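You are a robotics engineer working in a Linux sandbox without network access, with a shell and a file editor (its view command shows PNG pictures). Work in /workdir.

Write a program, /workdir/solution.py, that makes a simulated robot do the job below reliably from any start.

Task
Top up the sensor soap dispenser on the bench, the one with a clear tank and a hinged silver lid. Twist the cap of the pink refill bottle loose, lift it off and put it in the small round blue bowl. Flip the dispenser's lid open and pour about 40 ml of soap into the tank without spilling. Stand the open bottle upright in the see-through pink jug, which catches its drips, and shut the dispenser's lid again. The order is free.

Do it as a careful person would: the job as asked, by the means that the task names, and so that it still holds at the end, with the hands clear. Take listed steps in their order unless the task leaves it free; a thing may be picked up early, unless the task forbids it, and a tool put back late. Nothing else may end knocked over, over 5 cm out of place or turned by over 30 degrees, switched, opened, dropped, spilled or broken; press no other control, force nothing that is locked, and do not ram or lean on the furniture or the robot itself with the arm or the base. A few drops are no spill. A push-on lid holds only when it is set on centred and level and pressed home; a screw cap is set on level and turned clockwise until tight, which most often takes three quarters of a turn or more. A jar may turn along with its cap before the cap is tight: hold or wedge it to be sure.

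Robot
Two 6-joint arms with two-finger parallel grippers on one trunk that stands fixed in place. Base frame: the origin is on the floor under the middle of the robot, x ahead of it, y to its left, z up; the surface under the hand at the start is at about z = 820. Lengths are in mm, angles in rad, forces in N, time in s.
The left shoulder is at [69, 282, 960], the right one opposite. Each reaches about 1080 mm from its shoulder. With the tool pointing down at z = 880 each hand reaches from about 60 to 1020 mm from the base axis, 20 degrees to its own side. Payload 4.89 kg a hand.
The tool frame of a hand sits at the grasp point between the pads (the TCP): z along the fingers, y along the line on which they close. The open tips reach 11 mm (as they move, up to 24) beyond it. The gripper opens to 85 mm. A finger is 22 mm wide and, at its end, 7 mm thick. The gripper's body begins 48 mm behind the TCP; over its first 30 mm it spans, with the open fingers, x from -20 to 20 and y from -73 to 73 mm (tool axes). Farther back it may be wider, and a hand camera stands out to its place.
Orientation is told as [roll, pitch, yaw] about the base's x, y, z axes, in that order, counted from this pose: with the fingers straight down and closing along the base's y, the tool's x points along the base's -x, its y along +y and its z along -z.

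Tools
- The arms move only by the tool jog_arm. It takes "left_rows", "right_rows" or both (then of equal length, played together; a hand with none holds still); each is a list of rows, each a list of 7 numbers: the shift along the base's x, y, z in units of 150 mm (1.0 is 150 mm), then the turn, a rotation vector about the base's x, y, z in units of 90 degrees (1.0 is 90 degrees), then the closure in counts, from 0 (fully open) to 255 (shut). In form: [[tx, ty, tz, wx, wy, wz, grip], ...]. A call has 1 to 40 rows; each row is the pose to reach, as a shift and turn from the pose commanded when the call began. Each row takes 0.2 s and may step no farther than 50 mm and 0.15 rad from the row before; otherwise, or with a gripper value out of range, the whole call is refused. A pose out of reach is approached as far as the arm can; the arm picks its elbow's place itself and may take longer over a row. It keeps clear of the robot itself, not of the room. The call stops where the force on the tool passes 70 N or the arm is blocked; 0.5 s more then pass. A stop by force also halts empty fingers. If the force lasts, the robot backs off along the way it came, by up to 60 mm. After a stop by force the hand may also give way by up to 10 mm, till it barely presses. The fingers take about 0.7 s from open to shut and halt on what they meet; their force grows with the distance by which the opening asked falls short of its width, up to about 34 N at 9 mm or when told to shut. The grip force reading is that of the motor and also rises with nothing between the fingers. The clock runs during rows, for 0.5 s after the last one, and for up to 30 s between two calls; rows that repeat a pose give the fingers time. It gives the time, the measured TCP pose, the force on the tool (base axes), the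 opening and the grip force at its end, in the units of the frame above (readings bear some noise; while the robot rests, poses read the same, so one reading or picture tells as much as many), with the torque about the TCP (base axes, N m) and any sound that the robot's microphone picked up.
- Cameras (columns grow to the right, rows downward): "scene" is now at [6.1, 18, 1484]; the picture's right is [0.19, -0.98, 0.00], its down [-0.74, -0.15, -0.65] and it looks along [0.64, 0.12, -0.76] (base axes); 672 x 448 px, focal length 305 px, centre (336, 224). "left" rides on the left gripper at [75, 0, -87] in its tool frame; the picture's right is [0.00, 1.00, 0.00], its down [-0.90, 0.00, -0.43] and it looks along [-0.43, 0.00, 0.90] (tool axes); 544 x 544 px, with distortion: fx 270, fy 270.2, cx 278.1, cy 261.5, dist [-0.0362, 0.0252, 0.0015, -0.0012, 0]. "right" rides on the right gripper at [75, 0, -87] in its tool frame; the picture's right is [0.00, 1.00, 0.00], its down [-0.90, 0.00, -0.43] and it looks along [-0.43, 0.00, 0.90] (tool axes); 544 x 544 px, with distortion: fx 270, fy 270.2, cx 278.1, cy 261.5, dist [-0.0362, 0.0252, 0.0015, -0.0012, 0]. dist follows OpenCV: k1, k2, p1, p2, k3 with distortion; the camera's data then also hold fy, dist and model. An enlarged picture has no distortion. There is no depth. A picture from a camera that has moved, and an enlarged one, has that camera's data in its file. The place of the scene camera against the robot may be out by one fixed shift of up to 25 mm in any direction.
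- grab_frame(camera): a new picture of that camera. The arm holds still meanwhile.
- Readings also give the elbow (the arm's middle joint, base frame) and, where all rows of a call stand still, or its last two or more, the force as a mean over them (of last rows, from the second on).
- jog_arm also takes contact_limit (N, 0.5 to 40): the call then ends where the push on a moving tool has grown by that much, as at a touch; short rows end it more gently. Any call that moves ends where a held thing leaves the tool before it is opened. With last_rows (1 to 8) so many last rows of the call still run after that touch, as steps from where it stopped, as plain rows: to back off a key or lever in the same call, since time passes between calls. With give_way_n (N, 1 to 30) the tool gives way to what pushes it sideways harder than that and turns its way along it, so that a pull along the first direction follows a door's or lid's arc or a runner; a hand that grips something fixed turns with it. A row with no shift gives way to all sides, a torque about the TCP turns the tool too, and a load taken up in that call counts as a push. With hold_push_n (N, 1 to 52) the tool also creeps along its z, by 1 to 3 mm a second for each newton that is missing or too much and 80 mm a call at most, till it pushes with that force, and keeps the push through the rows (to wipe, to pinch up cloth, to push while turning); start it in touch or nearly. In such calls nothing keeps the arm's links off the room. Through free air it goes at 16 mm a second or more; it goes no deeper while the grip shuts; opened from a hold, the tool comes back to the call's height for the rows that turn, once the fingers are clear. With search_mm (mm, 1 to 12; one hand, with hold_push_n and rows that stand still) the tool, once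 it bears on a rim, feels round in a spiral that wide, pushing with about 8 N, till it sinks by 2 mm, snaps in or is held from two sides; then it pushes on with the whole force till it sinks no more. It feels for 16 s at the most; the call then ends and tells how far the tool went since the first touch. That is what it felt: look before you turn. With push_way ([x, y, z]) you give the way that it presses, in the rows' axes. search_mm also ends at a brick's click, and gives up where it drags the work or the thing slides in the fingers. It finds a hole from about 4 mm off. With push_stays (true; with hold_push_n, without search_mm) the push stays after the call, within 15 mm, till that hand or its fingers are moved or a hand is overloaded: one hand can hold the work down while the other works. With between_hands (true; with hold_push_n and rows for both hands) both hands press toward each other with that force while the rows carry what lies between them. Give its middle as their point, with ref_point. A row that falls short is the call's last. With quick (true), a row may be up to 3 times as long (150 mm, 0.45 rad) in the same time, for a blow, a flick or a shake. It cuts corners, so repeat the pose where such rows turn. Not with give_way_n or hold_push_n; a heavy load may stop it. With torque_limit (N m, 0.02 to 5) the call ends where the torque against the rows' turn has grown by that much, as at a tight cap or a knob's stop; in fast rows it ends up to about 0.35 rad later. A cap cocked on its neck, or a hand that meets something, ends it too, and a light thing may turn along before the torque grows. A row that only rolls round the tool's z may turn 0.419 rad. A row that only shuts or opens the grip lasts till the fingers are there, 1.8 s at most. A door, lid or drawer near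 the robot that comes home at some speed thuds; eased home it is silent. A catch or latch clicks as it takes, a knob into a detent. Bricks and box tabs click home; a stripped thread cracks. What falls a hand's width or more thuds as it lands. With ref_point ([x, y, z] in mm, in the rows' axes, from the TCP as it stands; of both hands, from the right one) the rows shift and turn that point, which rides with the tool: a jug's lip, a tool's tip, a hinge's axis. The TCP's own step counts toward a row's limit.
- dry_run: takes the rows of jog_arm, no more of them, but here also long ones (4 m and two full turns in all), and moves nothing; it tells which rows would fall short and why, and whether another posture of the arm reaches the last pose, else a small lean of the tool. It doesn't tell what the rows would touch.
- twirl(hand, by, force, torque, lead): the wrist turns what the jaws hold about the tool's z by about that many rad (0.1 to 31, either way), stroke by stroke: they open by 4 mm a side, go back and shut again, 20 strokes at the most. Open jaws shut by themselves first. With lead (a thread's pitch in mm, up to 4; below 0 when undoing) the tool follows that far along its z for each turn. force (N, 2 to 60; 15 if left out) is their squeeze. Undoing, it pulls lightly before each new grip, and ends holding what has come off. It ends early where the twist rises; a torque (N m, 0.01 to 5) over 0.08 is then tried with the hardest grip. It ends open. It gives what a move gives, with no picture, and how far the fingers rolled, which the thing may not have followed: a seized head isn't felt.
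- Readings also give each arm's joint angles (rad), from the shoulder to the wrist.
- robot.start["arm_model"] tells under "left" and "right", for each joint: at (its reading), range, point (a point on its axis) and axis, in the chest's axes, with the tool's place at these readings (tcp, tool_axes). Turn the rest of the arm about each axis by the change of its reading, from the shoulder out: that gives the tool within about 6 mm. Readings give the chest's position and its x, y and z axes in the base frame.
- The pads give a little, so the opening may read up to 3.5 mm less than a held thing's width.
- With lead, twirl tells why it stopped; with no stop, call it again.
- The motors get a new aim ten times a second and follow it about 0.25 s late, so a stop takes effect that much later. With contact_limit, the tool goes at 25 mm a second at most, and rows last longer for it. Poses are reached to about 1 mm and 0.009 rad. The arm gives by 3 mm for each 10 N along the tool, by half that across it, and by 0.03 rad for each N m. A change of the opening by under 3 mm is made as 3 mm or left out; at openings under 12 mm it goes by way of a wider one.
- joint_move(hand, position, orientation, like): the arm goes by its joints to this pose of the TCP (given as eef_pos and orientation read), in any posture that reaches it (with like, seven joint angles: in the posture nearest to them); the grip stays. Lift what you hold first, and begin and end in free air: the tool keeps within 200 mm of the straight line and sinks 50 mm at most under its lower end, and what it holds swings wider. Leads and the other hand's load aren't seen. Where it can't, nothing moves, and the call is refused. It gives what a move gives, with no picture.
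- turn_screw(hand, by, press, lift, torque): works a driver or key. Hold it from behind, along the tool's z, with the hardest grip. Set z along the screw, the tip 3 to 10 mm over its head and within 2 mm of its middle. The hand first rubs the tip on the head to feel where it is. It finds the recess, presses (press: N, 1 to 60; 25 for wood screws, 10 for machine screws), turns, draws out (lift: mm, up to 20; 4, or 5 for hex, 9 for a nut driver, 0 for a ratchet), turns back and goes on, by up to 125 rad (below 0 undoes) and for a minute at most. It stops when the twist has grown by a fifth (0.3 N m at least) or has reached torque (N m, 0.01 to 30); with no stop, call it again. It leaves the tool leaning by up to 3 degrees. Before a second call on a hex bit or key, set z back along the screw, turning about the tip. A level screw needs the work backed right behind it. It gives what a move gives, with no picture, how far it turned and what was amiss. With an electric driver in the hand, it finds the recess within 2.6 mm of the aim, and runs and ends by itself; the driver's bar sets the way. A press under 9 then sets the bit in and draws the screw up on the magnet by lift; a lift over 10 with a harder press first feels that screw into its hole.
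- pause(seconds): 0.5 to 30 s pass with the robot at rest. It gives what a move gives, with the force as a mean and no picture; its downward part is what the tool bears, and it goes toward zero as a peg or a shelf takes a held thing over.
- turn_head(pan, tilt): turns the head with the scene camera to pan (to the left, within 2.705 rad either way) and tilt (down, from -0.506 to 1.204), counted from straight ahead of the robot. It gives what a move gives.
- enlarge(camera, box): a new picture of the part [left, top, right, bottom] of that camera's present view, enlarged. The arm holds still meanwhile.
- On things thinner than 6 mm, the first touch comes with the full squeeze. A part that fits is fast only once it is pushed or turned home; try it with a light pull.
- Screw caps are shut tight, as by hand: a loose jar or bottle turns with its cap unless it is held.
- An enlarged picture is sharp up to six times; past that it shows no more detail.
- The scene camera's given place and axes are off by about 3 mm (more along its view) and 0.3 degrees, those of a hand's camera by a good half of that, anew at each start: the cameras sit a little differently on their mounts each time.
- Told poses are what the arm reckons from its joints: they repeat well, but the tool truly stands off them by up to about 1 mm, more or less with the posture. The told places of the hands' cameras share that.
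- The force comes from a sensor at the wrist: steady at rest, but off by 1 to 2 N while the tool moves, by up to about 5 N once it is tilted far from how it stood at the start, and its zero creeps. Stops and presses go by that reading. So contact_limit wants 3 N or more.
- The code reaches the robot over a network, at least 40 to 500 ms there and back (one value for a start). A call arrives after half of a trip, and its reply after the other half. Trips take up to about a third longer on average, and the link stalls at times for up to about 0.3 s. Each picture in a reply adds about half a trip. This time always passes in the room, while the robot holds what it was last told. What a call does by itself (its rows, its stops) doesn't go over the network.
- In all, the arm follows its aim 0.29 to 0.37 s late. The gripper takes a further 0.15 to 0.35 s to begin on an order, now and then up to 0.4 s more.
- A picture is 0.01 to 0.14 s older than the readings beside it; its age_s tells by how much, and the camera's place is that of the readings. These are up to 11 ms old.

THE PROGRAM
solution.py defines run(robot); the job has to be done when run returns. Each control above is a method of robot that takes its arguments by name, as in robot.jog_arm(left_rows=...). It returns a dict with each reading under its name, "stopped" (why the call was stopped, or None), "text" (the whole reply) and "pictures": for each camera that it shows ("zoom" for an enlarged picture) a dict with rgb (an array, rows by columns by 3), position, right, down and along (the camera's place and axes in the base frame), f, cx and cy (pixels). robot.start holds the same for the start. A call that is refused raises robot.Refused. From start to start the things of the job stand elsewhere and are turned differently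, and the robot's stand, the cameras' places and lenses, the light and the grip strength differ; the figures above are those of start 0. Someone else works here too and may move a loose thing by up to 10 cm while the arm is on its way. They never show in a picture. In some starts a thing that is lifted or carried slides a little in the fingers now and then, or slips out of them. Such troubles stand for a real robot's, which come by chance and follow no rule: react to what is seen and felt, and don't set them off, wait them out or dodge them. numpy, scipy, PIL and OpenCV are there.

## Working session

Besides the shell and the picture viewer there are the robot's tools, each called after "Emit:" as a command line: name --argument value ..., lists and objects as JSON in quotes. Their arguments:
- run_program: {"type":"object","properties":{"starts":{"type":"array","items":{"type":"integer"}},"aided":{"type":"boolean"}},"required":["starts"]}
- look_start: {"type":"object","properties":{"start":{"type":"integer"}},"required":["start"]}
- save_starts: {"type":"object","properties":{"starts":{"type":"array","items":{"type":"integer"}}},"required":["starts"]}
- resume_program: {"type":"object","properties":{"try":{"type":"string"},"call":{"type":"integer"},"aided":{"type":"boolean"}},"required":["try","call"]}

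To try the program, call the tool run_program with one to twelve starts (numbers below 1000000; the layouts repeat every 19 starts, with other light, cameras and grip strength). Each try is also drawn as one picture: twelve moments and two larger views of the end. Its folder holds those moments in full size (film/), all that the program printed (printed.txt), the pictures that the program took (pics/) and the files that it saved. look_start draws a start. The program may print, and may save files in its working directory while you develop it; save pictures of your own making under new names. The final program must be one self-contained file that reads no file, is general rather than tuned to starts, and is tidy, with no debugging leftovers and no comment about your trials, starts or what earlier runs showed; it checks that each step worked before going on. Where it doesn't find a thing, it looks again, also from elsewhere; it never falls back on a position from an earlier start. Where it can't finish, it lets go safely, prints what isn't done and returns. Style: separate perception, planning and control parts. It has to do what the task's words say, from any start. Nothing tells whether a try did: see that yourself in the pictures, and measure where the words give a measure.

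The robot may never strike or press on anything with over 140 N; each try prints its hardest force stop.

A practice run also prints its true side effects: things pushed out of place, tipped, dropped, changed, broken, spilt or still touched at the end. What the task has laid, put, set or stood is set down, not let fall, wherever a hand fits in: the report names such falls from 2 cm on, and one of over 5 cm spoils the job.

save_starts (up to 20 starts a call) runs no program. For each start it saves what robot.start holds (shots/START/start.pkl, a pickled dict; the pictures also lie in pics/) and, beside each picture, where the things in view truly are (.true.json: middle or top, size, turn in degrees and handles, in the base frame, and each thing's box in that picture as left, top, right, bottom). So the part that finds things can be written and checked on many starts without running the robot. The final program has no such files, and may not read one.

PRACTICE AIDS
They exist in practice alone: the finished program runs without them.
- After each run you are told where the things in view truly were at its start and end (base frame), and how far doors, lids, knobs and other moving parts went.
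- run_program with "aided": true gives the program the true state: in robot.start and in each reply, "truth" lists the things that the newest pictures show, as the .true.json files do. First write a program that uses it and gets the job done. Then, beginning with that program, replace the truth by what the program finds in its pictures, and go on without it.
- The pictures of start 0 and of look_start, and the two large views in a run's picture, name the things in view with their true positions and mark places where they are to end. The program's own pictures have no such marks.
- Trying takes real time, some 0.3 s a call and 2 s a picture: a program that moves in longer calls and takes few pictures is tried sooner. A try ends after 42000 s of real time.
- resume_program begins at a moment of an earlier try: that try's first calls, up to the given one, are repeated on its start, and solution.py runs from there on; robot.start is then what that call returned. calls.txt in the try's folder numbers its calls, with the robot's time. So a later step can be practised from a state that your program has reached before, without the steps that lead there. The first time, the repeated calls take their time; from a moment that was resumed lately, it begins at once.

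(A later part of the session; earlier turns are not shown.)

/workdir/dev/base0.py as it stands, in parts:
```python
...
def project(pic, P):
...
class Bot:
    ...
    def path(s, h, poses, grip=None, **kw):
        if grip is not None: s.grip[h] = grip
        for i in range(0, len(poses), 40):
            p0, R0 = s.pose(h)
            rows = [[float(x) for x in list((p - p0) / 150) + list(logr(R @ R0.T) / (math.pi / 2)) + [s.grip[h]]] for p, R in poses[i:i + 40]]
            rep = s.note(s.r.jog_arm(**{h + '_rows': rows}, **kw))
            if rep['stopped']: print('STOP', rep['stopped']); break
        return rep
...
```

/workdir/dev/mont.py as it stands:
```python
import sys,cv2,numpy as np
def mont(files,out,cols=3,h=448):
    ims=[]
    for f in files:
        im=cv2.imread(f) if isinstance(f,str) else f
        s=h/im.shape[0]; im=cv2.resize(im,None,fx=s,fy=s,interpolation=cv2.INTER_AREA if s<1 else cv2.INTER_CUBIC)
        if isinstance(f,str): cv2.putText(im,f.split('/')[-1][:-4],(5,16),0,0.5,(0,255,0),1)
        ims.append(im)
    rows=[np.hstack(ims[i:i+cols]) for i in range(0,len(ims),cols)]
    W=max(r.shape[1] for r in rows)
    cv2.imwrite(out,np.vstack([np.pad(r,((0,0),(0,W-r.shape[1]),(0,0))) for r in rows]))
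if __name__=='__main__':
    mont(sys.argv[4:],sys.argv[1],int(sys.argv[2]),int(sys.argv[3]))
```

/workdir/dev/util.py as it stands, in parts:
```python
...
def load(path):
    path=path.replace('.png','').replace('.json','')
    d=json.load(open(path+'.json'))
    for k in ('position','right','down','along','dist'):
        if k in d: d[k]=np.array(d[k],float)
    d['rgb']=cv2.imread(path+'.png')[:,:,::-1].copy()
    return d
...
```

View /workdir/v/a.png

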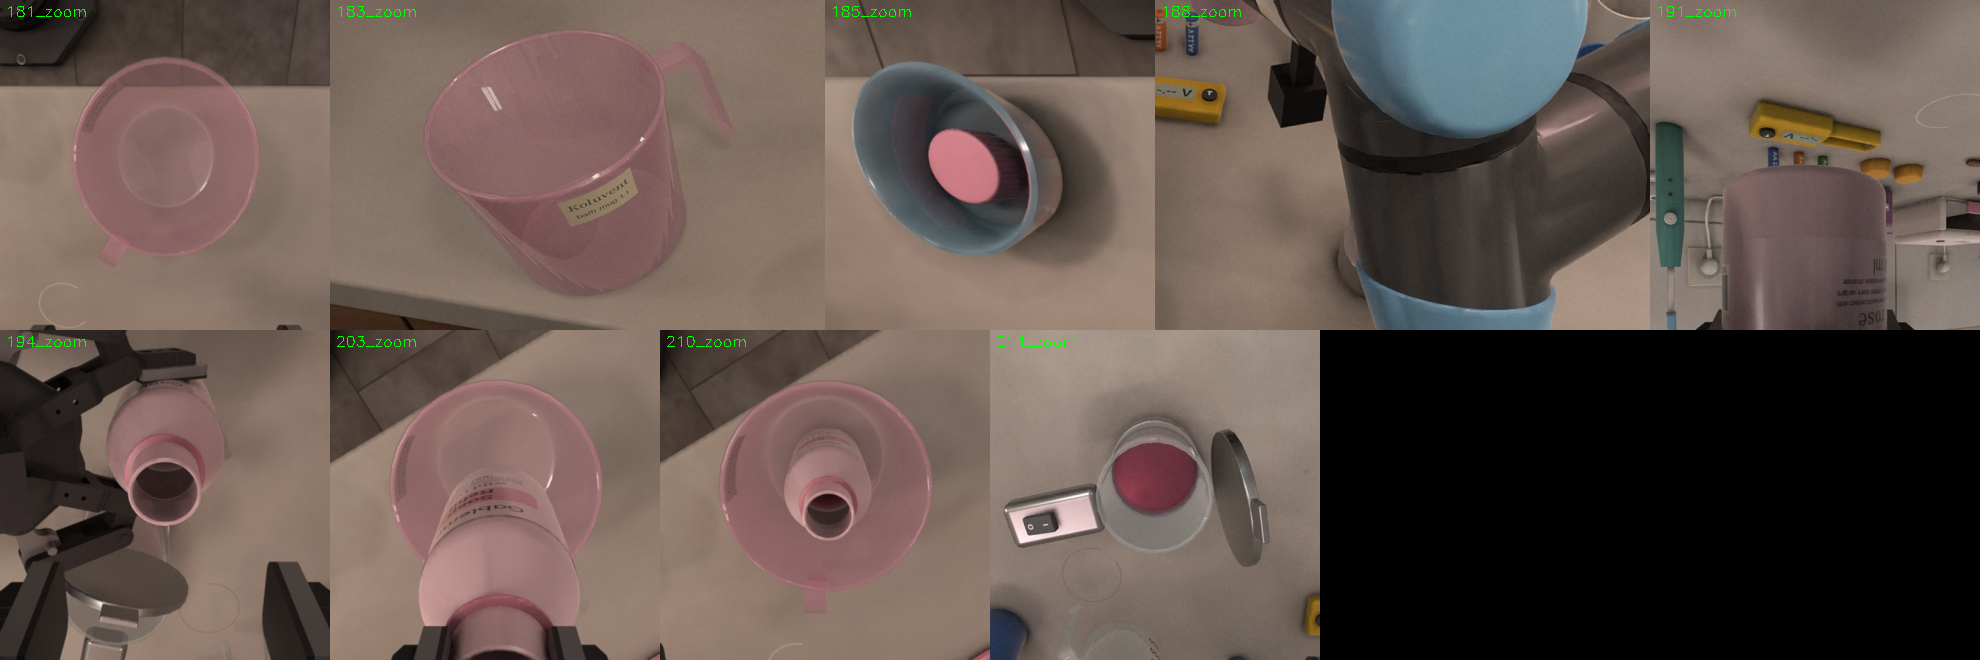

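View /workdir/v/b.png

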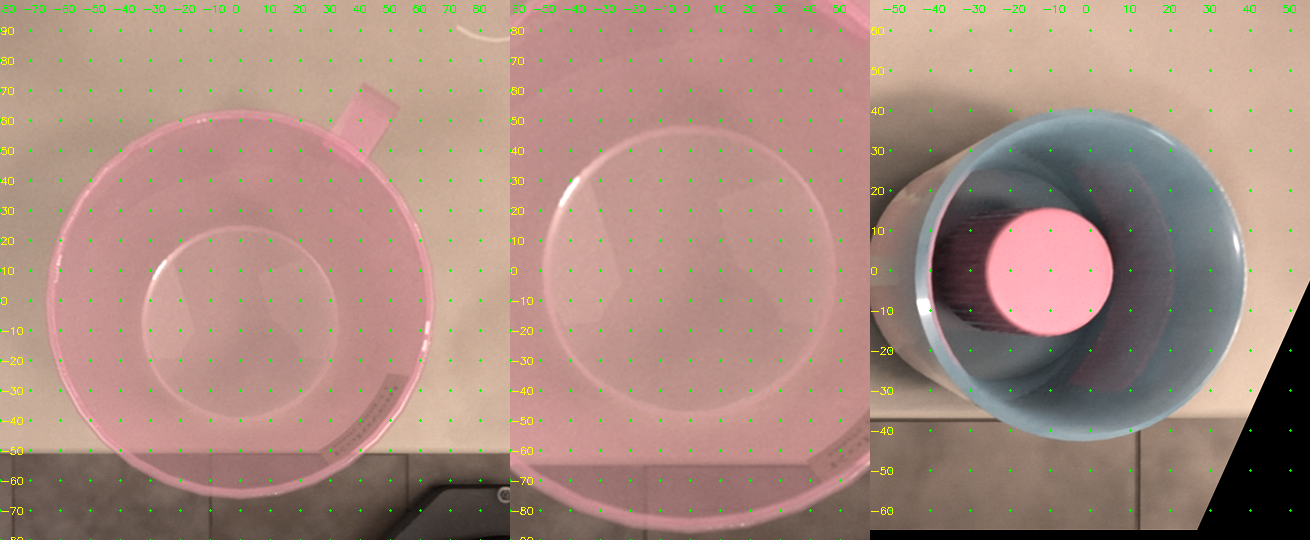

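```bash
cd /workdir; cat > dev/shots.py <<'EOF'
import pickle,json,numpy as np,glob,os
def truth_of(things):
    T={t['name']:t for t in things}; out={}
    if 'soap refill bottle' in T: out['bottle']=np.array(T['soap refill bottle']['centre'][:2])
    if 'soap bowl' in T: out['bowl']=np.array(T['soap bowl']['centre'][:2])
    if 'pink mug' in T: out['jug']=np.array(T['pink mug']['top'][:2]); out['jugyaw']=np.radians(T['pink mug']['yaw'])
    if 'sensor soap dispenser' in T and 'sensor soap dispenser switch' in T and 'sensor soap dispenser lid' in T:
        piv=np.array(T['sensor soap dispenser lid']['pivot'][:2]); sw=np.array(T['sensor soap dispenser switch']['centre'][:2]); d=np.array(T['sensor soap dispenser']['centre'][:2])
        u=(sw-piv)/np.linalg.norm(sw-piv); out['dispenser']=(piv+41.5*u+sw-78.9*u+d-31*u)/3; out['yaw']=np.arctan2(u[1],u[0])
    return out
def shot(i):
    s=pickle.load(open(f'/workdir/shots/{i}/start.pkl','rb')); things=[]
    for c in ['scene','left','right']: things+=json.load(open(f'/workdir/shots/{i}/pics/000_{c}.true.json'))['things']
    return s,truth_of(things)
def ids(): return sorted(int(os.path.basename(p)) for p in glob.glob('/workdir/shots/*'))
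EOF
python3 -c "
import sys; sys.path.insert(0,'dev')
from util import *; from shots import *
np.set_printoptions(precision=2,suppress=True,linewidth=150)
def feat(rgb):
    l=np.log(cv2.GaussianBlur(rgb.astype(np.float32),(0,0),0.8)+8); return np.dstack([l.mean(2),l[...,0]-l[...,1],l[...,2]-l[...,1]])
def samp(p,F,P):
    u=project(p,np.array(P,float)).reshape(-1,2); H,W=F.shape[:2]; ok=(u[:,0]>1)&(u[:,0]<W-2)&(u[:,1]>1)&(u[:,1]<H-2)
    u=u[ok].round().astype(int); return np.median(F[u[:,1],u[:,0]],0) if ok.any() else np.full(3,np.nan)
S={}
for i in range(19):
    s,T=shot(i)
    for c,p in s['pictures'].items():
        F=feat(p['rgb']); G=[[x,y,820] for x in range(400,660,10) for y in range(-600,600,10)]
        w=samp(p,F,G); S.setdefault(('bench',c=='scene'),[]).append(w)
        def disc(c,z,r): return [[c[0]+r*a,c[1]+r*b,z] for a in(-1,-.5,0,.5,1) for b in(-1,-.5,0,.5,1)]
        for n,k,z,r in (('cap','bottle',968,7),('body','bottle',900,12),('bowl','bowl',858,22),('jug','jug',900,25),('soap','dispenser',865,12),('tank','dispenser',925,10),('lid','dispenser',977,20),('base','dispenser',815,8)):
            if k in T:
                if c!='scene' and project(p,[*T[k],z])[1]>295: continue
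                S.setdefault((n,c=='scene'),[]).append(samp(p,F,disc(T[k],z,r))-w)
for k,v in sorted(S.items()):
    v=np.array(v); print(k,len(v),'lo',np.nanpercentile(v,5,axis=0),'med',np.nanmedian(v,0),'hi',np.nanpercentile(v,95,axis=0))
"
```

```text
('base', False) 38 lo [-0.44 -0.03 -0.  ] med [-0.19  0.01  0.04] hi [0.09 0.05 0.05]
('base', True) 19 lo [-0.64 -0.01 -0.01] med [-0.35 -0.    0.01] hi [-0.16  0.03  0.05]
('bench', False) 38 lo [ 4.91  0.07 -0.14] med [ 5.03  0.12 -0.1 ] hi [ 5.22  0.14 -0.07]
('bench', True) 19 lo [ 4.82  0.1  -0.14] med [ 4.98  0.13 -0.1 ] hi [ 5.08  0.16 -0.08]
('body', False) 28 lo [0.05 0.08 0.07] med [0.11 0.1  0.09] hi [0.23 0.25 0.13]
('body', True) 19 lo [-0.05  0.08  0.07] med [0.08 0.09 0.08] hi [0.19 0.1  0.09]
('bowl', False) 38 lo [-0.5  -0.28  0.12] med [-0.44 -0.24  0.14] hi [-0.24 -0.14  0.16]
('bowl', True) 19 lo [-0.49 -0.27  0.12] med [-0.42 -0.25  0.14] hi [-0.33 -0.22  0.15]
('cap', False) 26 lo [0.1  0.26 0.15] med [0.17 0.33 0.17] hi [0.25 0.35 0.18]
('cap', True) 19 lo [-0.24  0.21  0.11] med [0.06 0.32 0.16] hi [0.19 0.37 0.18]
('jug', False) 31 lo [-0.06  0.07  0.06] med [-0.03  0.11  0.09] hi [0.01 0.12 0.09]
('jug', True) 17 lo [-0.08  0.11  0.09] med [-0.04  0.13  0.1 ] hi [-0.    0.16  0.12]
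('lid', False) 29 lo [-0.21 -0.04  0.  ] med [ 0.05 -0.01  0.04] hi [0.31 0.01 0.09]
('lid', True) 19 lo [-0.27 -0.01  0.01] med [-0.02  0.    0.03] hi [0.12 0.02 0.06]
('soap', False) 38 lo [-0.23 -0.02  0.04] med [-0.15  0.04  0.05] hi [0.1  0.09 0.08]
('soap', True) 19 lo [-0.32  0.01  0.04] med [-0.21  0.03  0.05] hi [-0.14  0.05  0.06]
('tank', False) 37 lo [-0.15 -0.11  0.03] med [-0.01 -0.01  0.04] hi [0.49 0.01 0.1 ]
('tank', True) 19 lo [-0.35 -0.08  0.03] med [-0.14 -0.06  0.04] hi [-0.04  0.01  0.05]
```

```bash
cd /workdir/dev; cat > p0_head.py <<'EOF'
"""Top up the sensor soap dispenser from the pink refill bottle.

The right hand flips the lid open, holds the bottle, pours, and shuts the lid.
The left hand fetches the bottle, undoes the cap, lays it in the bowl, watches
the soap level through the tank's wall, and stands the bottle in the jug.

Parts: PERCEPTION (where things are), PLANNING (where the hands can go) and
CONTROL (moves, and the checked steps of the job). Units: mm, rad, N, ml.
"""
import math
from dataclasses import dataclass, replace

import cv2
import numpy as np
from scipy import ndimage
from scipy.spatial.transform import Rotation

DOSE_ML = 40.0
BENCH = 820.0

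# Shapes of the things; heights count from a thing's foot.
BOTTLE_R, SHOULDER_H = 28.0, 96.0
COLLAR_H, NECK_R, MOUTH_H = 128.0, 14.3, 148.0
CAP_R, CAP_FOOT_H, CAP_TOP_H = 17.0, 131.0, 151.0
BOWL_R, BOWL_H, BOWL_FLOOR_H = 41.3, 40.0, 9.0
JUG_R, JUG_FOOT_R, JUG_H, JUG_FLOOR_H, JUG_HANDLE_R = 63.5, 50.0, 114.0, 4.0, 102.0
# The dispenser's own x runs from the tank's axis along the spout.
TANK_R, TANK_BORE_R, TANK_FOOT_H, TANK_H = 40.0, 37.0, 31.0, 150.0
LID_R, LID_H = 39.5, 157.0
HINGE = np.array([-41.5, 0.0, 152.0])
LID_OPEN = math.radians(97)

UP = np.array([0.0, 0.0, 1.0])
deg = math.radians


def turn(vector):
    """Rotation matrix of a rotation vector."""
    return Rotation.from_rotvec(np.asarray(vector, float)).as_matrix()


def turn_vector(matrix):
    return Rotation.from_matrix(matrix).as_rotvec()


def heading(azimuth):
    return np.array([math.cos(azimuth), math.sin(azimuth), 0.0])


def wrap(angle):
    return (angle + math.pi) % (2 * math.pi) - math.pi


def unit(vectors):
    return vectors / np.maximum(np.linalg.norm(vectors, axis=-1, keepdims=True), 1e-9)


@dataclass(frozen=True)
class Frame:
    """A place and its axes (the columns of R)."""
    p: np.ndarray
    R: np.ndarray

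    @staticmethod
    def upright(x, y, z=BENCH, yaw=0.0):
        return Frame(np.array([x, y, z], float), turn(UP * yaw))

    @property
    def yaw(self):
        return math.atan2(self.R[1, 0], self.R[0, 0])

    @property
    def tilt(self):
        return math.acos(min(1.0, max(-1.0, self.R[2, 2])))

    def at(self, local):
        return self.p + np.asarray(local, float) @ self.R.T

    def local(self, points):
        return (np.asarray(points, float) - self.p) @ self.R

    def shifted(self, shift):
        return Frame(self.p + shift, self.R)

    def inverse(self):
        return Frame(-self.p @ self.R, self.R.T)

    def __mul__(self, other):
        return Frame(self.at(other.p), self.R @ other.R)


def lid_frame(angle):
    """Carries points of the shut lid to where they are at this angle (dispenser's frame)."""
    R = turn([0.0, -angle, 0.0])
    return Frame(HINGE - R @ HINGE, R)


class Trouble(Exception):
    """A step did not work out."""

EOF
cat > p1_perception.py <<'EOF'

# ======================================================================
# PERCEPTION
# ======================================================================

class View:
    """An undistorted picture as brightness and two colour ratios, with its camera."""
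    CHANNEL_GAIN = np.array([1.0, 3.0, 3.0], np.float32)
    FAINT_EDGE = 0.022

    def __init__(self, picture, tint=None):
        self.eye = np.array(picture["position"], float)
        self.axes = np.array([picture["right"], picture["down"], picture["along"]], float)
        self.focal = np.array([picture["f"], picture.get("fy", picture["f"])], float)
        self.centre = np.array([picture["cx"], picture["cy"]], float) - 0.5
        rgb = np.asarray(picture["rgb"], np.float32)
        if picture.get("dist") is not None:
            matrix = np.array([[self.focal[0], 0, self.centre[0]], [0, self.focal[1], self.centre[1]], [0, 0, 1]])
            rgb = cv2.undistort(rgb, matrix, np.array(picture["dist"], float))
        log = np.log(cv2.GaussianBlur(rgb, (0, 0), 0.8) + 8)
        self.colour = np.dstack([log.mean(2), log[..., 0] - log[..., 1], log[..., 2] - log[..., 1]])
        self.tint = self._bench_colour() if tint is None else tint
        self.colour -= self.tint
        self._grain = {}

    def _bench_colour(self):
        x, y = np.meshgrid(np.arange(420, 700, 10.0), np.arange(-600, 600, 10.0))
        pixels, seen = self.project(np.stack([x, y, np.full_like(x, BENCH)], -1))
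        values = self.sample(self.colour, pixels[seen]) if seen.any() else self.colour.reshape(-1, 3)
        return np.median(values[values[:, 0] >= np.median(values[:, 0]) - 0.5], 0)

    def project(self, points):
        """Pixels of the points, and which of them lie in the picture."""
        rays = (points - self.eye) @ self.axes.T
        pixels = self.centre + self.focal * rays[..., :2] / np.maximum(rays[..., 2:], 1.0)
        height, width = self.colour.shape[:2]
        inside = (pixels > 3).all(-1) & (pixels < [width - 4, height - 4]).all(-1)
        return pixels, inside & (rays[..., 2] > 20)

    def scale(self, point):
        """Pixels per mm at a point."""
        return self.focal[0] / max((point - self.eye) @ self.axes[2], 40.0)

    @staticmethod
    def sample(image, pixels):
        flat = np.clip(pixels.reshape(-1, 2), -1e4, 1e4).astype(np.float32)
        padded = np.zeros((-(-len(flat) // 1024) * 1024, 2), np.float32)
        padded[:len(flat)] = flat
        values = cv2.remap(image, padded.reshape(-1, 1024, 2), None, cv2.INTER_LINEAR, borderMode=cv2.BORDER_REPLICATE)
        return values.reshape(len(padded), -1)[:len(flat)].reshape(*pixels.shape[:-1], -1)

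    def grain(self, spread):
        """Direction of nearby edges as a doubled-angle vector, of length 1 at a clear edge."""
        spread = max(0.5, round(spread * 2) / 2)
        if spread not in self._grain:
            weighted = self.colour * self.CHANNEL_GAIN
            gx, gy = (cv2.Sobel(weighted, cv2.CV_32F, dx, 1 - dx) / 8 for dx in (1, 0))
            xx, yy, xy = (cv2.GaussianBlur(g.sum(2), (0, 0), spread) for g in (gx * gx, gy * gy, gx * gy))
            total = xx + yy + self.FAINT_EDGE ** 2
            self._grain[spread] = np.dstack([(yy - xx) / total, -2 * xy / total])
        return self._grain[spread]


# Outlines. For eyes (n x 3, in a thing's own frame) each gives points on the
# thing's edges, the edges' directions there, and which points face that eye.

def _round_points(eyes, offsets, radii, heights):
    angles = np.arctan2(eyes[:, 1], eyes[:, 0])[:, None] + offsets
    outward = np.stack([np.cos(angles), np.sin(angles), np.zeros_like(angles)], -1)
    return outward * np.asarray(radii)[..., None] + UP * np.asarray(heights)[..., None], outward


def ring(eyes, height, radius, count, half_arc=math.pi):
    """A level circle, or the part of it that is nearest to the eye."""
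    offsets = ((np.arange(count) + 0.5) / count * 2 - 1) * half_arc
    points, outward = _round_points(eyes, offsets, radius, height)
    return points, np.cross(UP, outward), np.ones(points.shape[:2], bool)


def foot(eyes, height, radius, count):
    """The near part of a wall's lower edge; the wall hides it from straight above."""
    points, directions, _ = ring(eyes, height, radius, count, deg(75))
    return points, directions, ((eyes[:, None, :2] - points[..., :2]) * points[..., :2]).sum(-1) > 0


def flanks(eyes, low, high, count):
    """Both sides of a cone between two (height, radius) pairs."""
    share = np.tile((np.arange(count) + 0.5) / count, 2)
    heights, radii = (low[k] + share * (high[k] - low[k]) for k in (0, 1))
    slope = (high[1] - low[1]) / (high[0] - low[0])
    cosine = (radii - slope * (heights - eyes[:, 2:])) / np.maximum(np.hypot(eyes[:, :1], eyes[:, 1:2]), 1.0)
    offsets = np.arccos(np.clip(cosine, -1, 1)) * np.repeat([1, -1], count)
    points, outward = _round_points(eyes, offsets, radii, heights)
    return points, unit(UP + slope * outward), np.abs(cosine) < 0.85


def block(eyes, low, high, bevel, spacing):
    """The level edges that bound a rounded block's silhouette, but for those at its low x."""
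    corners = np.array([np.add(low, bevel), np.subtract(high, bevel)], float)
    parts = []
    for along, across, side in ((0, 1, 0), (0, 1, 1), (1, 0, 1)):
        count = max(2, round((high[along] - low[along]) / spacing))
        for level in (0, 1):
            points = np.zeros((count, 3))
            points[:, along] = np.linspace(*corners[:, along], count + 2)[1:-1]
            points[:, across], points[:, 2] = corners[side, across], corners[level, 2]
            faces = np.eye(3)[across] * (2 * side - 1), UP * (2 * level - 1)
            sight = eyes[:, None] - points
            normals = unit(np.cross(np.eye(3)[along], sight))
            normals *= np.sign(normals @ (faces[0] + faces[1]))[..., None]
            parts.append((points + bevel * normals, np.broadcast_to(np.eye(3)[along], sight.shape),
                          (sight @ faces[0] > 0) != (sight @ faces[1] > 0)))
    return join(*parts)


def join(*parts):
    return tuple(np.concatenate(items, 1) for items in zip(*parts))


def body_outline(eyes):
    return join(flanks(eyes, (4, BOTTLE_R), (SHOULDER_H - 4, BOTTLE_R), 14), foot(eyes, 1.0, BOTTLE_R - 1, 14))


def cap_outline(eyes):
    return ring(eyes, CAP_TOP_H - 0.3, CAP_R - 0.2, 40)


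def mouth_outline(eyes):
    return ring(eyes, MOUTH_H, NECK_R - 1.7, 40)


def bottle_outline(eyes):
    return join(ring(eyes, CAP_TOP_H, CAP_R, 20), flanks(eyes, (CAP_FOOT_H, CAP_R), (CAP_TOP_H, CAP_R), 3),
                flanks(eyes, (104, 27), (124, 16), 3), flanks(eyes, (4, BOTTLE_R), (SHOULDER_H, BOTTLE_R), 7),
                foot(eyes, 1.0, BOTTLE_R - 1, 8))


def bowl_outline(eyes):
    return ring(eyes, BOWL_H, BOWL_R, 40)


def jug_outline(eyes):
    return join(ring(eyes, JUG_H, JUG_R, 48), flanks(eyes, (5, JUG_FOOT_R), (JUG_H, JUG_R), 6),
                foot(eyes, 1.0, JUG_FOOT_R, 10))


def stand_outline(eyes):
    return join(flanks(eyes, (2, TANK_R), (TANK_H, TANK_R), 8), foot(eyes, 0.5, TANK_R, 10),
                foot(eyes, TANK_FOOT_H, TANK_R, 10))


def lid_outline(eyes, angle):
    """The rim of that face of the lid which the eye sees."""
    lid = lid_frame(angle)
    eyes = lid.local(eyes)
    points, directions, facing = ring(eyes, np.where(eyes[:, 2:] > LID_H - 3, LID_H, LID_H - 6), LID_R, 40)
    return lid.at(points), directions @ lid.R.T, facing


def spout_outline(eyes):
    return join(block(eyes, (40, -15, 132), (100, 15, 150), 4, 5), block(eyes, (68, -6.5, 150), (90, 6.5, 156), 1, 4))


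def shut_tank_outline(eyes):
    return join(lid_outline(eyes, 0.0), stand_outline(eyes))


def open_tank_outline(eyes):
    return join(ring(eyes, TANK_H, TANK_R - 1, 40), stand_outline(eyes))


def shut_dispenser_outline(eyes):
    return join(shut_tank_outline(eyes), spout_outline(eyes))


def open_dispenser_outline(eyes):
    return join(open_tank_outline(eyes), spout_outline(eyes), lid_outline(eyes, LID_OPEN))


@dataclass(frozen=True)
class Model:
    """How a thing looks: its round outline, and spots (height, radius, colour ratios, leeway)."""
    outline: object
    spots: tuple = ()
    turned_outline: object = None
    fine_outline: object = None


CAP_PINK, PALE_PINK, BOWL_BLUE, NEUTRAL = (0.32, 0.165), (0.11, 0.09), (-0.25, 0.14), (0.0, 0.035)
MODELS = {
    "bottle": Model(bottle_outline, ((149, 9, CAP_PINK, 0.12), (90, 20, PALE_PINK, 0.09)), None, cap_outline),
    "bowl": Model(bowl_outline, ((38, 33, BOWL_BLUE, 0.12),)),
    "jug": Model(jug_outline, ((110, 52, PALE_PINK, 0.07), (60, 35, PALE_PINK, 0.07))),
    "dispenser": Model(shut_tank_outline, ((LID_H, 25, NEUTRAL, 0.1),), shut_dispenser_outline),
    "open dispenser": Model(open_tank_outline, (), open_dispenser_outline),
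}


def _drawn(view, outline, places, axes):
    """An outline at n poses: its points, their pixels, the edges' directions there, facing, seen."""
    points, directions, facing = outline(np.einsum("ni,nij->nj", view.eye - places, axes))
    across = axes.transpose(0, 2, 1)
    points = places[:, None] + points @ across
    pixels, inside = view.project(points)
    return points, pixels, unit(view.project(points + directions @ across)[0] - pixels), facing, facing & inside


def edge_support(view, outline, places, axes, blur_mm):
    """For each pose, the share of the outline that lies along edges of the picture."""
    grain = view.grain(blur_mm * view.scale(places.mean(0) + 100 * UP))
    scores = []
    for k in range(0, len(places), 2000):
        _, pixels, along, facing, seen = _drawn(view, outline, places[k:k + 2000], axes[k:k + 2000])
        found = view.sample(grain, pixels)
        match = found[..., 0] * (along[..., 0] ** 2 - along[..., 1] ** 2) + found[..., 1] * 2 * along.prod(-1)
        scores.append((np.maximum(match, -0.3) * seen).sum(1) / np.maximum(facing.sum(1), 1))
    return np.concatenate(scores)


def support(view, outline, frame, blur_mm=0.7):
    return float(edge_support(view, outline, frame.p[None], frame.R[None], blur_mm)[0])


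def colour_support(view, spots, places):
    """For each place, how well the picture's colours agree with the spots (0 to 1)."""
    total = np.ones(len(places))
    for height, radius, colour, leeway in spots:
        offsets = np.array([heading(a) * radius + UP * height for a in np.arange(8) * math.pi / 4])
        pixels, inside = view.project(places[:, None] + offsets)
        miss = np.linalg.norm(view.sample(view.colour, pixels)[..., 1:] - colour, axis=-1) / leeway
        total *= (np.exp(-miss ** 4) * inside).mean(1)
    return total ** (1 / max(len(spots), 1))


def fit_outline(view, outline, frame, leeway, reach_mm=6.0):
    """Pulls an outline onto the picture's edges. leeway: how far each of the three shifts and
    three turns (along the frame's own axes) may be off. Gives the frame and the share on an edge."""
    leeway = np.asarray(leeway, float)
    weighted = view.colour * view.CHANNEL_GAIN
    scale = view.scale(frame.at(UP * 100))
    change, share = np.zeros(6), 0.0
    for reach in np.geomspace(max(reach_mm * scale, 2.0), max(1.0 * scale, 1.5), 7):
        now = frame * Frame(change[:3], turn(change[3:]))
        points, pixels, along, facing, seen = (a[0] for a in _drawn(view, outline, now.p[None], now.R[None]))
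        if seen.sum() < 8:
            return frame, 0.0
        points, pixels, normals = points[seen], pixels[seen], along[seen][:, ::-1] * [1, -1]
        steps = np.arange(-math.ceil(reach) - 1, math.ceil(reach) + 1.1, 0.5)
        lines = pixels[:, None] + steps[:, None] * normals[:, None]
        profile = sum(view.sample(weighted, lines + k * along[seen][:, None]) for k in (-1.5, 0, 1.5)) / 3
        contrast = np.linalg.norm(np.gradient(profile, 0.5, axis=1), axis=2)
        peaks = contrast == ndimage.maximum_filter1d(contrast, 3, axis=1)
        peaks[:, [0, -1]] = False
        best = np.argmax(np.sqrt(contrast) * peaks * np.exp(-(steps / reach) ** 2), axis=1)
        strength = contrast[np.arange(len(best)), best]
        strength = strength ** 2 / (strength ** 2 + view.FAINT_EDGE ** 2) * peaks.any(1)
        moves = [np.tile(axis, (len(points), 1)) for axis in now.R.T] + [np.cross(axis, points - now.p) for axis in now.R.T]
        slopes = np.stack([((view.project(points + 1e-3 * m)[0] - pixels) * normals).sum(1) * 1e3 for m in moves], 1)
        slopes, step = slopes * leeway, np.zeros(6)
        for _ in range(4):
            weights = strength / (1 + ((steps[best] - slopes @ step) / (0.5 * reach)) ** 2) ** 2
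            stiff = slopes.T * weights / 4
            step = np.linalg.solve(stiff @ slopes + np.eye(6), stiff @ steps[best] - change / np.maximum(leeway, 1e-9))
        change += step * leeway
        share = weights.sum() / facing.sum()
    return frame * Frame(change[:3], turn(change[3:])), float(share)


def _upright_axes(yaws):
    return Rotation.from_rotvec(np.outer(yaws, UP)).as_matrix()


def _best_turn(views, outline, place, blur_mm):
    """The yaw (and small shift) at which a thing that isn't round fits best."""
    x, y, yaws = (a.ravel() for a in np.meshgrid([-3.0, 0, 3], [-3.0, 0, 3], np.arange(90) * deg(4)))
    places = place + np.stack([x, y, 0 * x], 1)
    scores = sum(edge_support(v, outline, places, _upright_axes(yaws), blur_mm).reshape(9, 90).max(0) for v in views)
    return float(yaws[scores.argmax()]), float(scores.max())


def candidates(views, model, x_range, y_range, step, count=3):
    """The likeliest places of a thing that stands on the bench, as (score, frame), best first."""
    x, y = np.meshgrid(np.arange(*x_range, step), np.arange(*y_range, step))
    places = np.stack([x.ravel(), y.ravel(), np.full(x.size, BENCH)], 1)
    total = np.zeros(x.shape)
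    for view in views:
        score = colour_support(view, model.spots, places)
        likely = score > 0.2
        score[~likely] = 0
        if likely.any():
            axes = np.broadcast_to(np.eye(3), (likely.sum(), 3, 3))
            score[likely] *= edge_support(view, model.outline, places[likely], axes, step / 2)
        total += ndimage.maximum_filter(score.reshape(x.shape), 3 if len(views) > 1 else 1)
    total = total + 0.1 * ndimage.uniform_filter(total, 3)
    found = []
    for _ in range(count):
        k = total.argmax()
        score, yaw = total.flat[k] / 1.1, 0.0
        total[np.hypot(x - x.flat[k], y - y.flat[k]) < 35] = 0
        if model.turned_outline is not None:
            yaw, turned = _best_turn(views, model.turned_outline, places[k], step / 2)
            score = (score + turned) / 2
        found.append((score, Frame(places[k], turn(UP * yaw))))
    return sorted(found, key=lambda item: -item[0])


def pinpoint(view, model, near, radius):
    """Finds a standing thing in one close view. Gives a score (0 to 1) and its frame."""
    spans = [(centre - radius, centre + radius + 1) for centre in near[:2]]
    outline = model.turned_outline or model.outline
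    found = []
    for _, frame in candidates([view], model, *spans, 3.0, count=2):
        frame, _ = fit_outline(view, outline, frame, (10, 10, 0, 0, 0, 0.2 if model.turned_outline else 0))
        if model.fine_outline is not None:
            frame, _ = fit_outline(view, model.fine_outline, frame, (5, 5, 0, 0, 0, 0), 3.0)
        colour = colour_support(view, model.spots, frame.p[None])[0]
        found.append((support(view, model.fine_outline or outline, frame) * min(1.0, 1.5 * colour), frame))
    return max(found, key=lambda item: item[0])

EOF
cat > t_survey.py <<'EOF'
import sys,time; sys.path.insert(0,'/workdir/dev')
exec(open('/workdir/dev/p0_head.py').read()+open('/workdir/dev/p1_perception.py').read())
from shots import *
for i in ([int(a) for a in sys.argv[1:]] or ids()):
    s,T=shot(i); t=time.time(); views=[View(p) for p in s['pictures'].values()]; line=f'{i:3d}'
    for n in ('bottle','bowl','jug','dispenser'):
        c=candidates(views,MODELS[n],(280,800),(-700,700),5.0)
        e=np.linalg.norm(c[0][1].p[:2]-T[n]) if n in T else -1
        line+=f' | {n[:4]} {c[0][0]:.2f}/{c[1][0]:.2f} e={e:.0f}'+('!!' if e>12 else '')
        if n=='dispenser': line+=f" yaw {math.degrees(wrap(c[0][1].yaw-T['yaw'])):.0f}"
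    print(line,f'{time.time()-t:.1f}s')
EOF
python3 t_survey.py
```

```text
  0 | bott 1.28/0.42 e=4 | bowl 2.74/0.39 e=1 | jug 1.43/0.30 e=2 | disp 1.75/0.81 e=3 yaw 3 2.1s
  1 | bott 1.93/0.46 e=1 | bowl 2.10/0.35 e=3 | jug 1.29/0.52 e=4 | disp 1.82/0.84 e=1 yaw 1 2.0s
  2 | bott 1.58/0.23 e=8 | bowl 2.65/0.49 e=5 | jug 1.32/0.56 e=8 | disp 1.62/0.80 e=7 yaw -1 1.9s
  3 | bott 1.77/0.25 e=9 | bowl 2.72/0.51 e=6 | jug 1.01/0.35 e=4 | disp 1.45/0.74 e=6 yaw 3 2.0s
  4 | bott 1.97/0.33 e=8 | bowl 1.87/0.35 e=8 | jug 1.25/0.40 e=-1 | disp 1.31/0.79 e=5 yaw -2 1.9s
  5 | bott 1.91/0.46 e=5 | bowl 2.59/0.48 e=6 | jug 1.29/0.49 e=8 | disp 1.62/0.93 e=4 yaw -2 2.1s
  6 | bott 1.15/0.29 e=11 | bowl 1.81/0.34 e=10 | jug 0.87/0.31 e=12!! | disp 1.64/0.85 e=9 yaw 3 2.0s
  7 | bott 1.92/0.24 e=8 | bowl 2.49/0.28 e=5 | jug 0.72/0.19 e=3 | disp 1.77/0.90 e=9 yaw -0 2.0s
  8 | bott 1.25/0.53 e=5 | bowl 2.72/0.33 e=3 | jug 1.37/0.31 e=-1 | disp 1.35/0.81 e=2 yaw 2 1.9s
  9 | bott 2.00/0.52 e=5 | bowl 1.84/0.33 e=9 | jug 1.33/0.48 e=9 | disp 1.82/0.78 e=3 yaw 1 2.0s
 10 | bott 1.89/0.30 e=7 | bowl 2.66/0.29 e=5 | jug 1.34/0.33 e=7 | disp 1.10/0.73 e=7 yaw 3 2.1s
 11 | bott 1.95/0.36 e=5 | bowl 2.02/0.32 e=6 | jug 1.44/0.42 e=4 | disp 1.07/0.78 e=9 yaw -3 2.2s
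 12 | bott 1.24/0.16 e=4 | bowl 2.15/0.41 e=4 | jug 1.35/0.43 e=10 | disp 1.73/0.78 e=3 yaw -1 1.9s
 13 | bott 1.35/0.54 e=1 | bowl 2.54/0.49 e=8 | jug 1.20/0.52 e=16!! | disp 1.41/0.89 e=12 yaw 1 2.1s
 14 | bott 1.92/0.31 e=4 | bowl 2.78/0.30 e=2 | jug 1.67/0.47 e=6 | disp 1.79/0.83 e=1 yaw -1 2.2s
 15 | bott 1.85/0.24 e=3 | bowl 2.52/0.46 e=3 | jug 1.40/0.55 e=4 | disp 1.56/0.83 e=3 yaw 0 2.0s
 16 | bott 1.78/0.75 e=1 | bowl 2.24/0.59 e=6 | jug 0.88/0.32 e=17!! | disp 1.06/0.99 e=552!! yaw 171 1.9s
 17 | bott 1.46/0.15 e=8 | bowl 1.88/0.25 e=6 | jug 1.08/0.33 e=6 | disp 1.61/0.79 e=5 yaw 2 2.0s
 18 | bott 0.97/0.23 e=17!! | bowl 2.53/0.49 e=9 | jug 1.08/0.36 e=14!! | disp 1.51/0.74 e=8 yaw 4 1.9s
```

```bash
cd /workdir; ls -la dev runs | head -80; cat dev/p0_head.py
```

```text
dev:
total 100
drwxr-xr-x 2 agent agent  4096 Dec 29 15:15 .
drwxr-xr-x 8 agent agent  4096 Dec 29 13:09 ..
-rw-r--r-- 1 agent agent  4136 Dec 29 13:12 base0.py
-rw-r--r-- 1 agent agent   790 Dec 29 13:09 e1.py
-rw-r--r-- 1 agent agent  1372 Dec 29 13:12 e2.py
-rw-r--r-- 1 agent agent  2163 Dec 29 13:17 e3.py
-rw-r--r-- 1 agent agent  1826 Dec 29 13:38 e4.py
-rw-r--r-- 1 agent agent  1847 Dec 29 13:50 e5.py
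-rw-r--r-- 1 agent agent  1819 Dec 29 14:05 e5h.py
-rw-r--r-- 1 agent agent   292 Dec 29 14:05 e6.py
-rw-r--r-- 1 agent agent   298 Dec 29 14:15 e7.py
-rw-r--r-- 1 agent agent   701 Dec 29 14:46 e8.py
-rw-r--r-- 1 agent agent  2055 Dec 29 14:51 e9.py
-rw-r--r-- 1 agent agent   942 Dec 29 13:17 kin0.py
-rw-r--r-- 1 agent agent  1271 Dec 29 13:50 lv.py
-rw-r--r-- 1 agent agent   663 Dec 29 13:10 mont.py
-rw-r--r-- 1 agent agent  2831 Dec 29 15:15 p0_head.py
-rw-r--r-- 1 agent agent 15570 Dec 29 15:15 p1_perception.py
-rw-r--r-- 1 agent agent  1157 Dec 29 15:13 shots.py
-rw-r--r-- 1 agent agent   702 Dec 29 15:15 t_survey.py
-rw-r--r-- 1 agent agent  1209 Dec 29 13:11 util.py

runs:
total 48
drwxr-xr-x 12 agent agent 4096 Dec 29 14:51 .
drwxr-xr-x  8 agent agent 4096 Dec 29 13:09 ..
drwxr-xr-x  4 agent agent 4096 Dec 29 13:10 002_start0
drwxr-xr-x  4 agent agent 4096 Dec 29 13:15 003_start0
drwxr-xr-x  4 agent agent 4096 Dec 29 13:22 004_start0
drwxr-xr-x  4 agent agent 4096 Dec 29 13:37 005_start0
drwxr-xr-x  4 agent agent 4096 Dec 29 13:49 006_start0
drwxr-xr-x  4 agent agent 4096 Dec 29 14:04 007_start0
drwxr-xr-x  4 agent agent 4096 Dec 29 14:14 008_start0
drwxr-xr-x  4 agent agent 4096 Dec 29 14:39 009_start0
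drwxr-xr-x  4 agent agent 4096 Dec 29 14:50 010_start0
drwxr-xr-x  4 agent agent 4096 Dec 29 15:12 011_start0
"""Top up the sensor soap dispenser from the pink refill bottle.

The right hand flips the lid open, holds the bottle, pours, and shuts the lid.
The left hand fetches the bottle, undoes the cap, lays it in the bowl, watches
the soap level through the tank's wall, and stands the bottle in the jug.

Parts: PERCEPTION (where things are), PLANNING (where the hands can go) and
CONTROL (moves, and the checked steps of the job). Units: mm, rad, N, ml.
"""
import math
from dataclasses import dataclass, replace

import cv2
import numpy as np
from scipy import ndimage
from scipy.spatial.transform import Rotation

DOSE_ML = 40.0
BENCH = 820.0

# Shapes of the things; heights count from a thing's foot.
BOTTLE_R, SHOULDER_H = 28.0, 96.0
COLLAR_H, NECK_R, MOUTH_H = 128.0, 14.3, 148.0
CAP_R, CAP_FOOT_H, CAP_TOP_H = 17.0, 131.0, 151.0
BOWL_R, BOWL_H, BOWL_FLOOR_H = 41.3, 40.0, 9.0
JUG_R, JUG_FOOT_R, JUG_H, JUG_FLOOR_H, JUG_HANDLE_R = 63.5, 50.0, 114.0, 4.0, 102.0
# The dispenser's own x runs from the tank's axis along the spout.
TANK_R, TANK_BORE_R, TANK_FOOT_H, TANK_H = 40.0, 37.0, 31.0, 150.0
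LID_R, LID_H = 39.5, 157.0
HINGE = np.array([-41.5, 0.0, 152.0])
LID_OPEN = math.radians(97)

UP = np.array([0.0, 0.0, 1.0])
deg = math.radians


def turn(vector):
    """Rotation matrix of a rotation vector."""
    return Rotation.from_rotvec(np.asarray(vector, float)).as_matrix()


def turn_vector(matrix):
    return Rotation.from_matrix(matrix).as_rotvec()


def heading(azimuth):
    return np.array([math.cos(azimuth), math.sin(azimuth), 0.0])


def wrap(angle):
    return (angle + math.pi) % (2 * math.pi) - math.pi


def unit(vectors):
    return vectors / np.maximum(np.linalg.norm(vectors, axis=-1, keepdims=True), 1e-9)


@dataclass(frozen=True)
class Frame:
    """A place and its axes (the columns of R)."""
    p: np.ndarray
    R: np.ndarray

    @staticmethod
    def upright(x, y, z=BENCH, yaw=0.0):
        return Frame(np.array([x, y, z], float), turn(UP * yaw))

    @property
    def yaw(self):
        return math.atan2(self.R[1, 0], self.R[0, 0])

    @property
    def tilt(self):
        return math.acos(min(1.0, max(-1.0, self.R[2, 2])))

    def at(self, local):
        return self.p + np.asarray(local, float) @ self.R.T

    def local(self, points):
        return (np.asarray(points, float) - self.p) @ self.R

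    def shifted(self, shift):
        return Frame(self.p + shift, self.R)

    def inverse(self):
        return Frame(-self.p @ self.R, self.R.T)

    def __mul__(self, other):
        return Frame(self.at(other.p), self.R @ other.R)


def lid_frame(angle):
    """Carries points of the shut lid to where they are at this angle (dispenser's frame)."""
    R = turn([0.0, -angle, 0.0])
    return Frame(HINGE - R @ HINGE, R)


class Trouble(Exception):
    """A step did not work out."""
```

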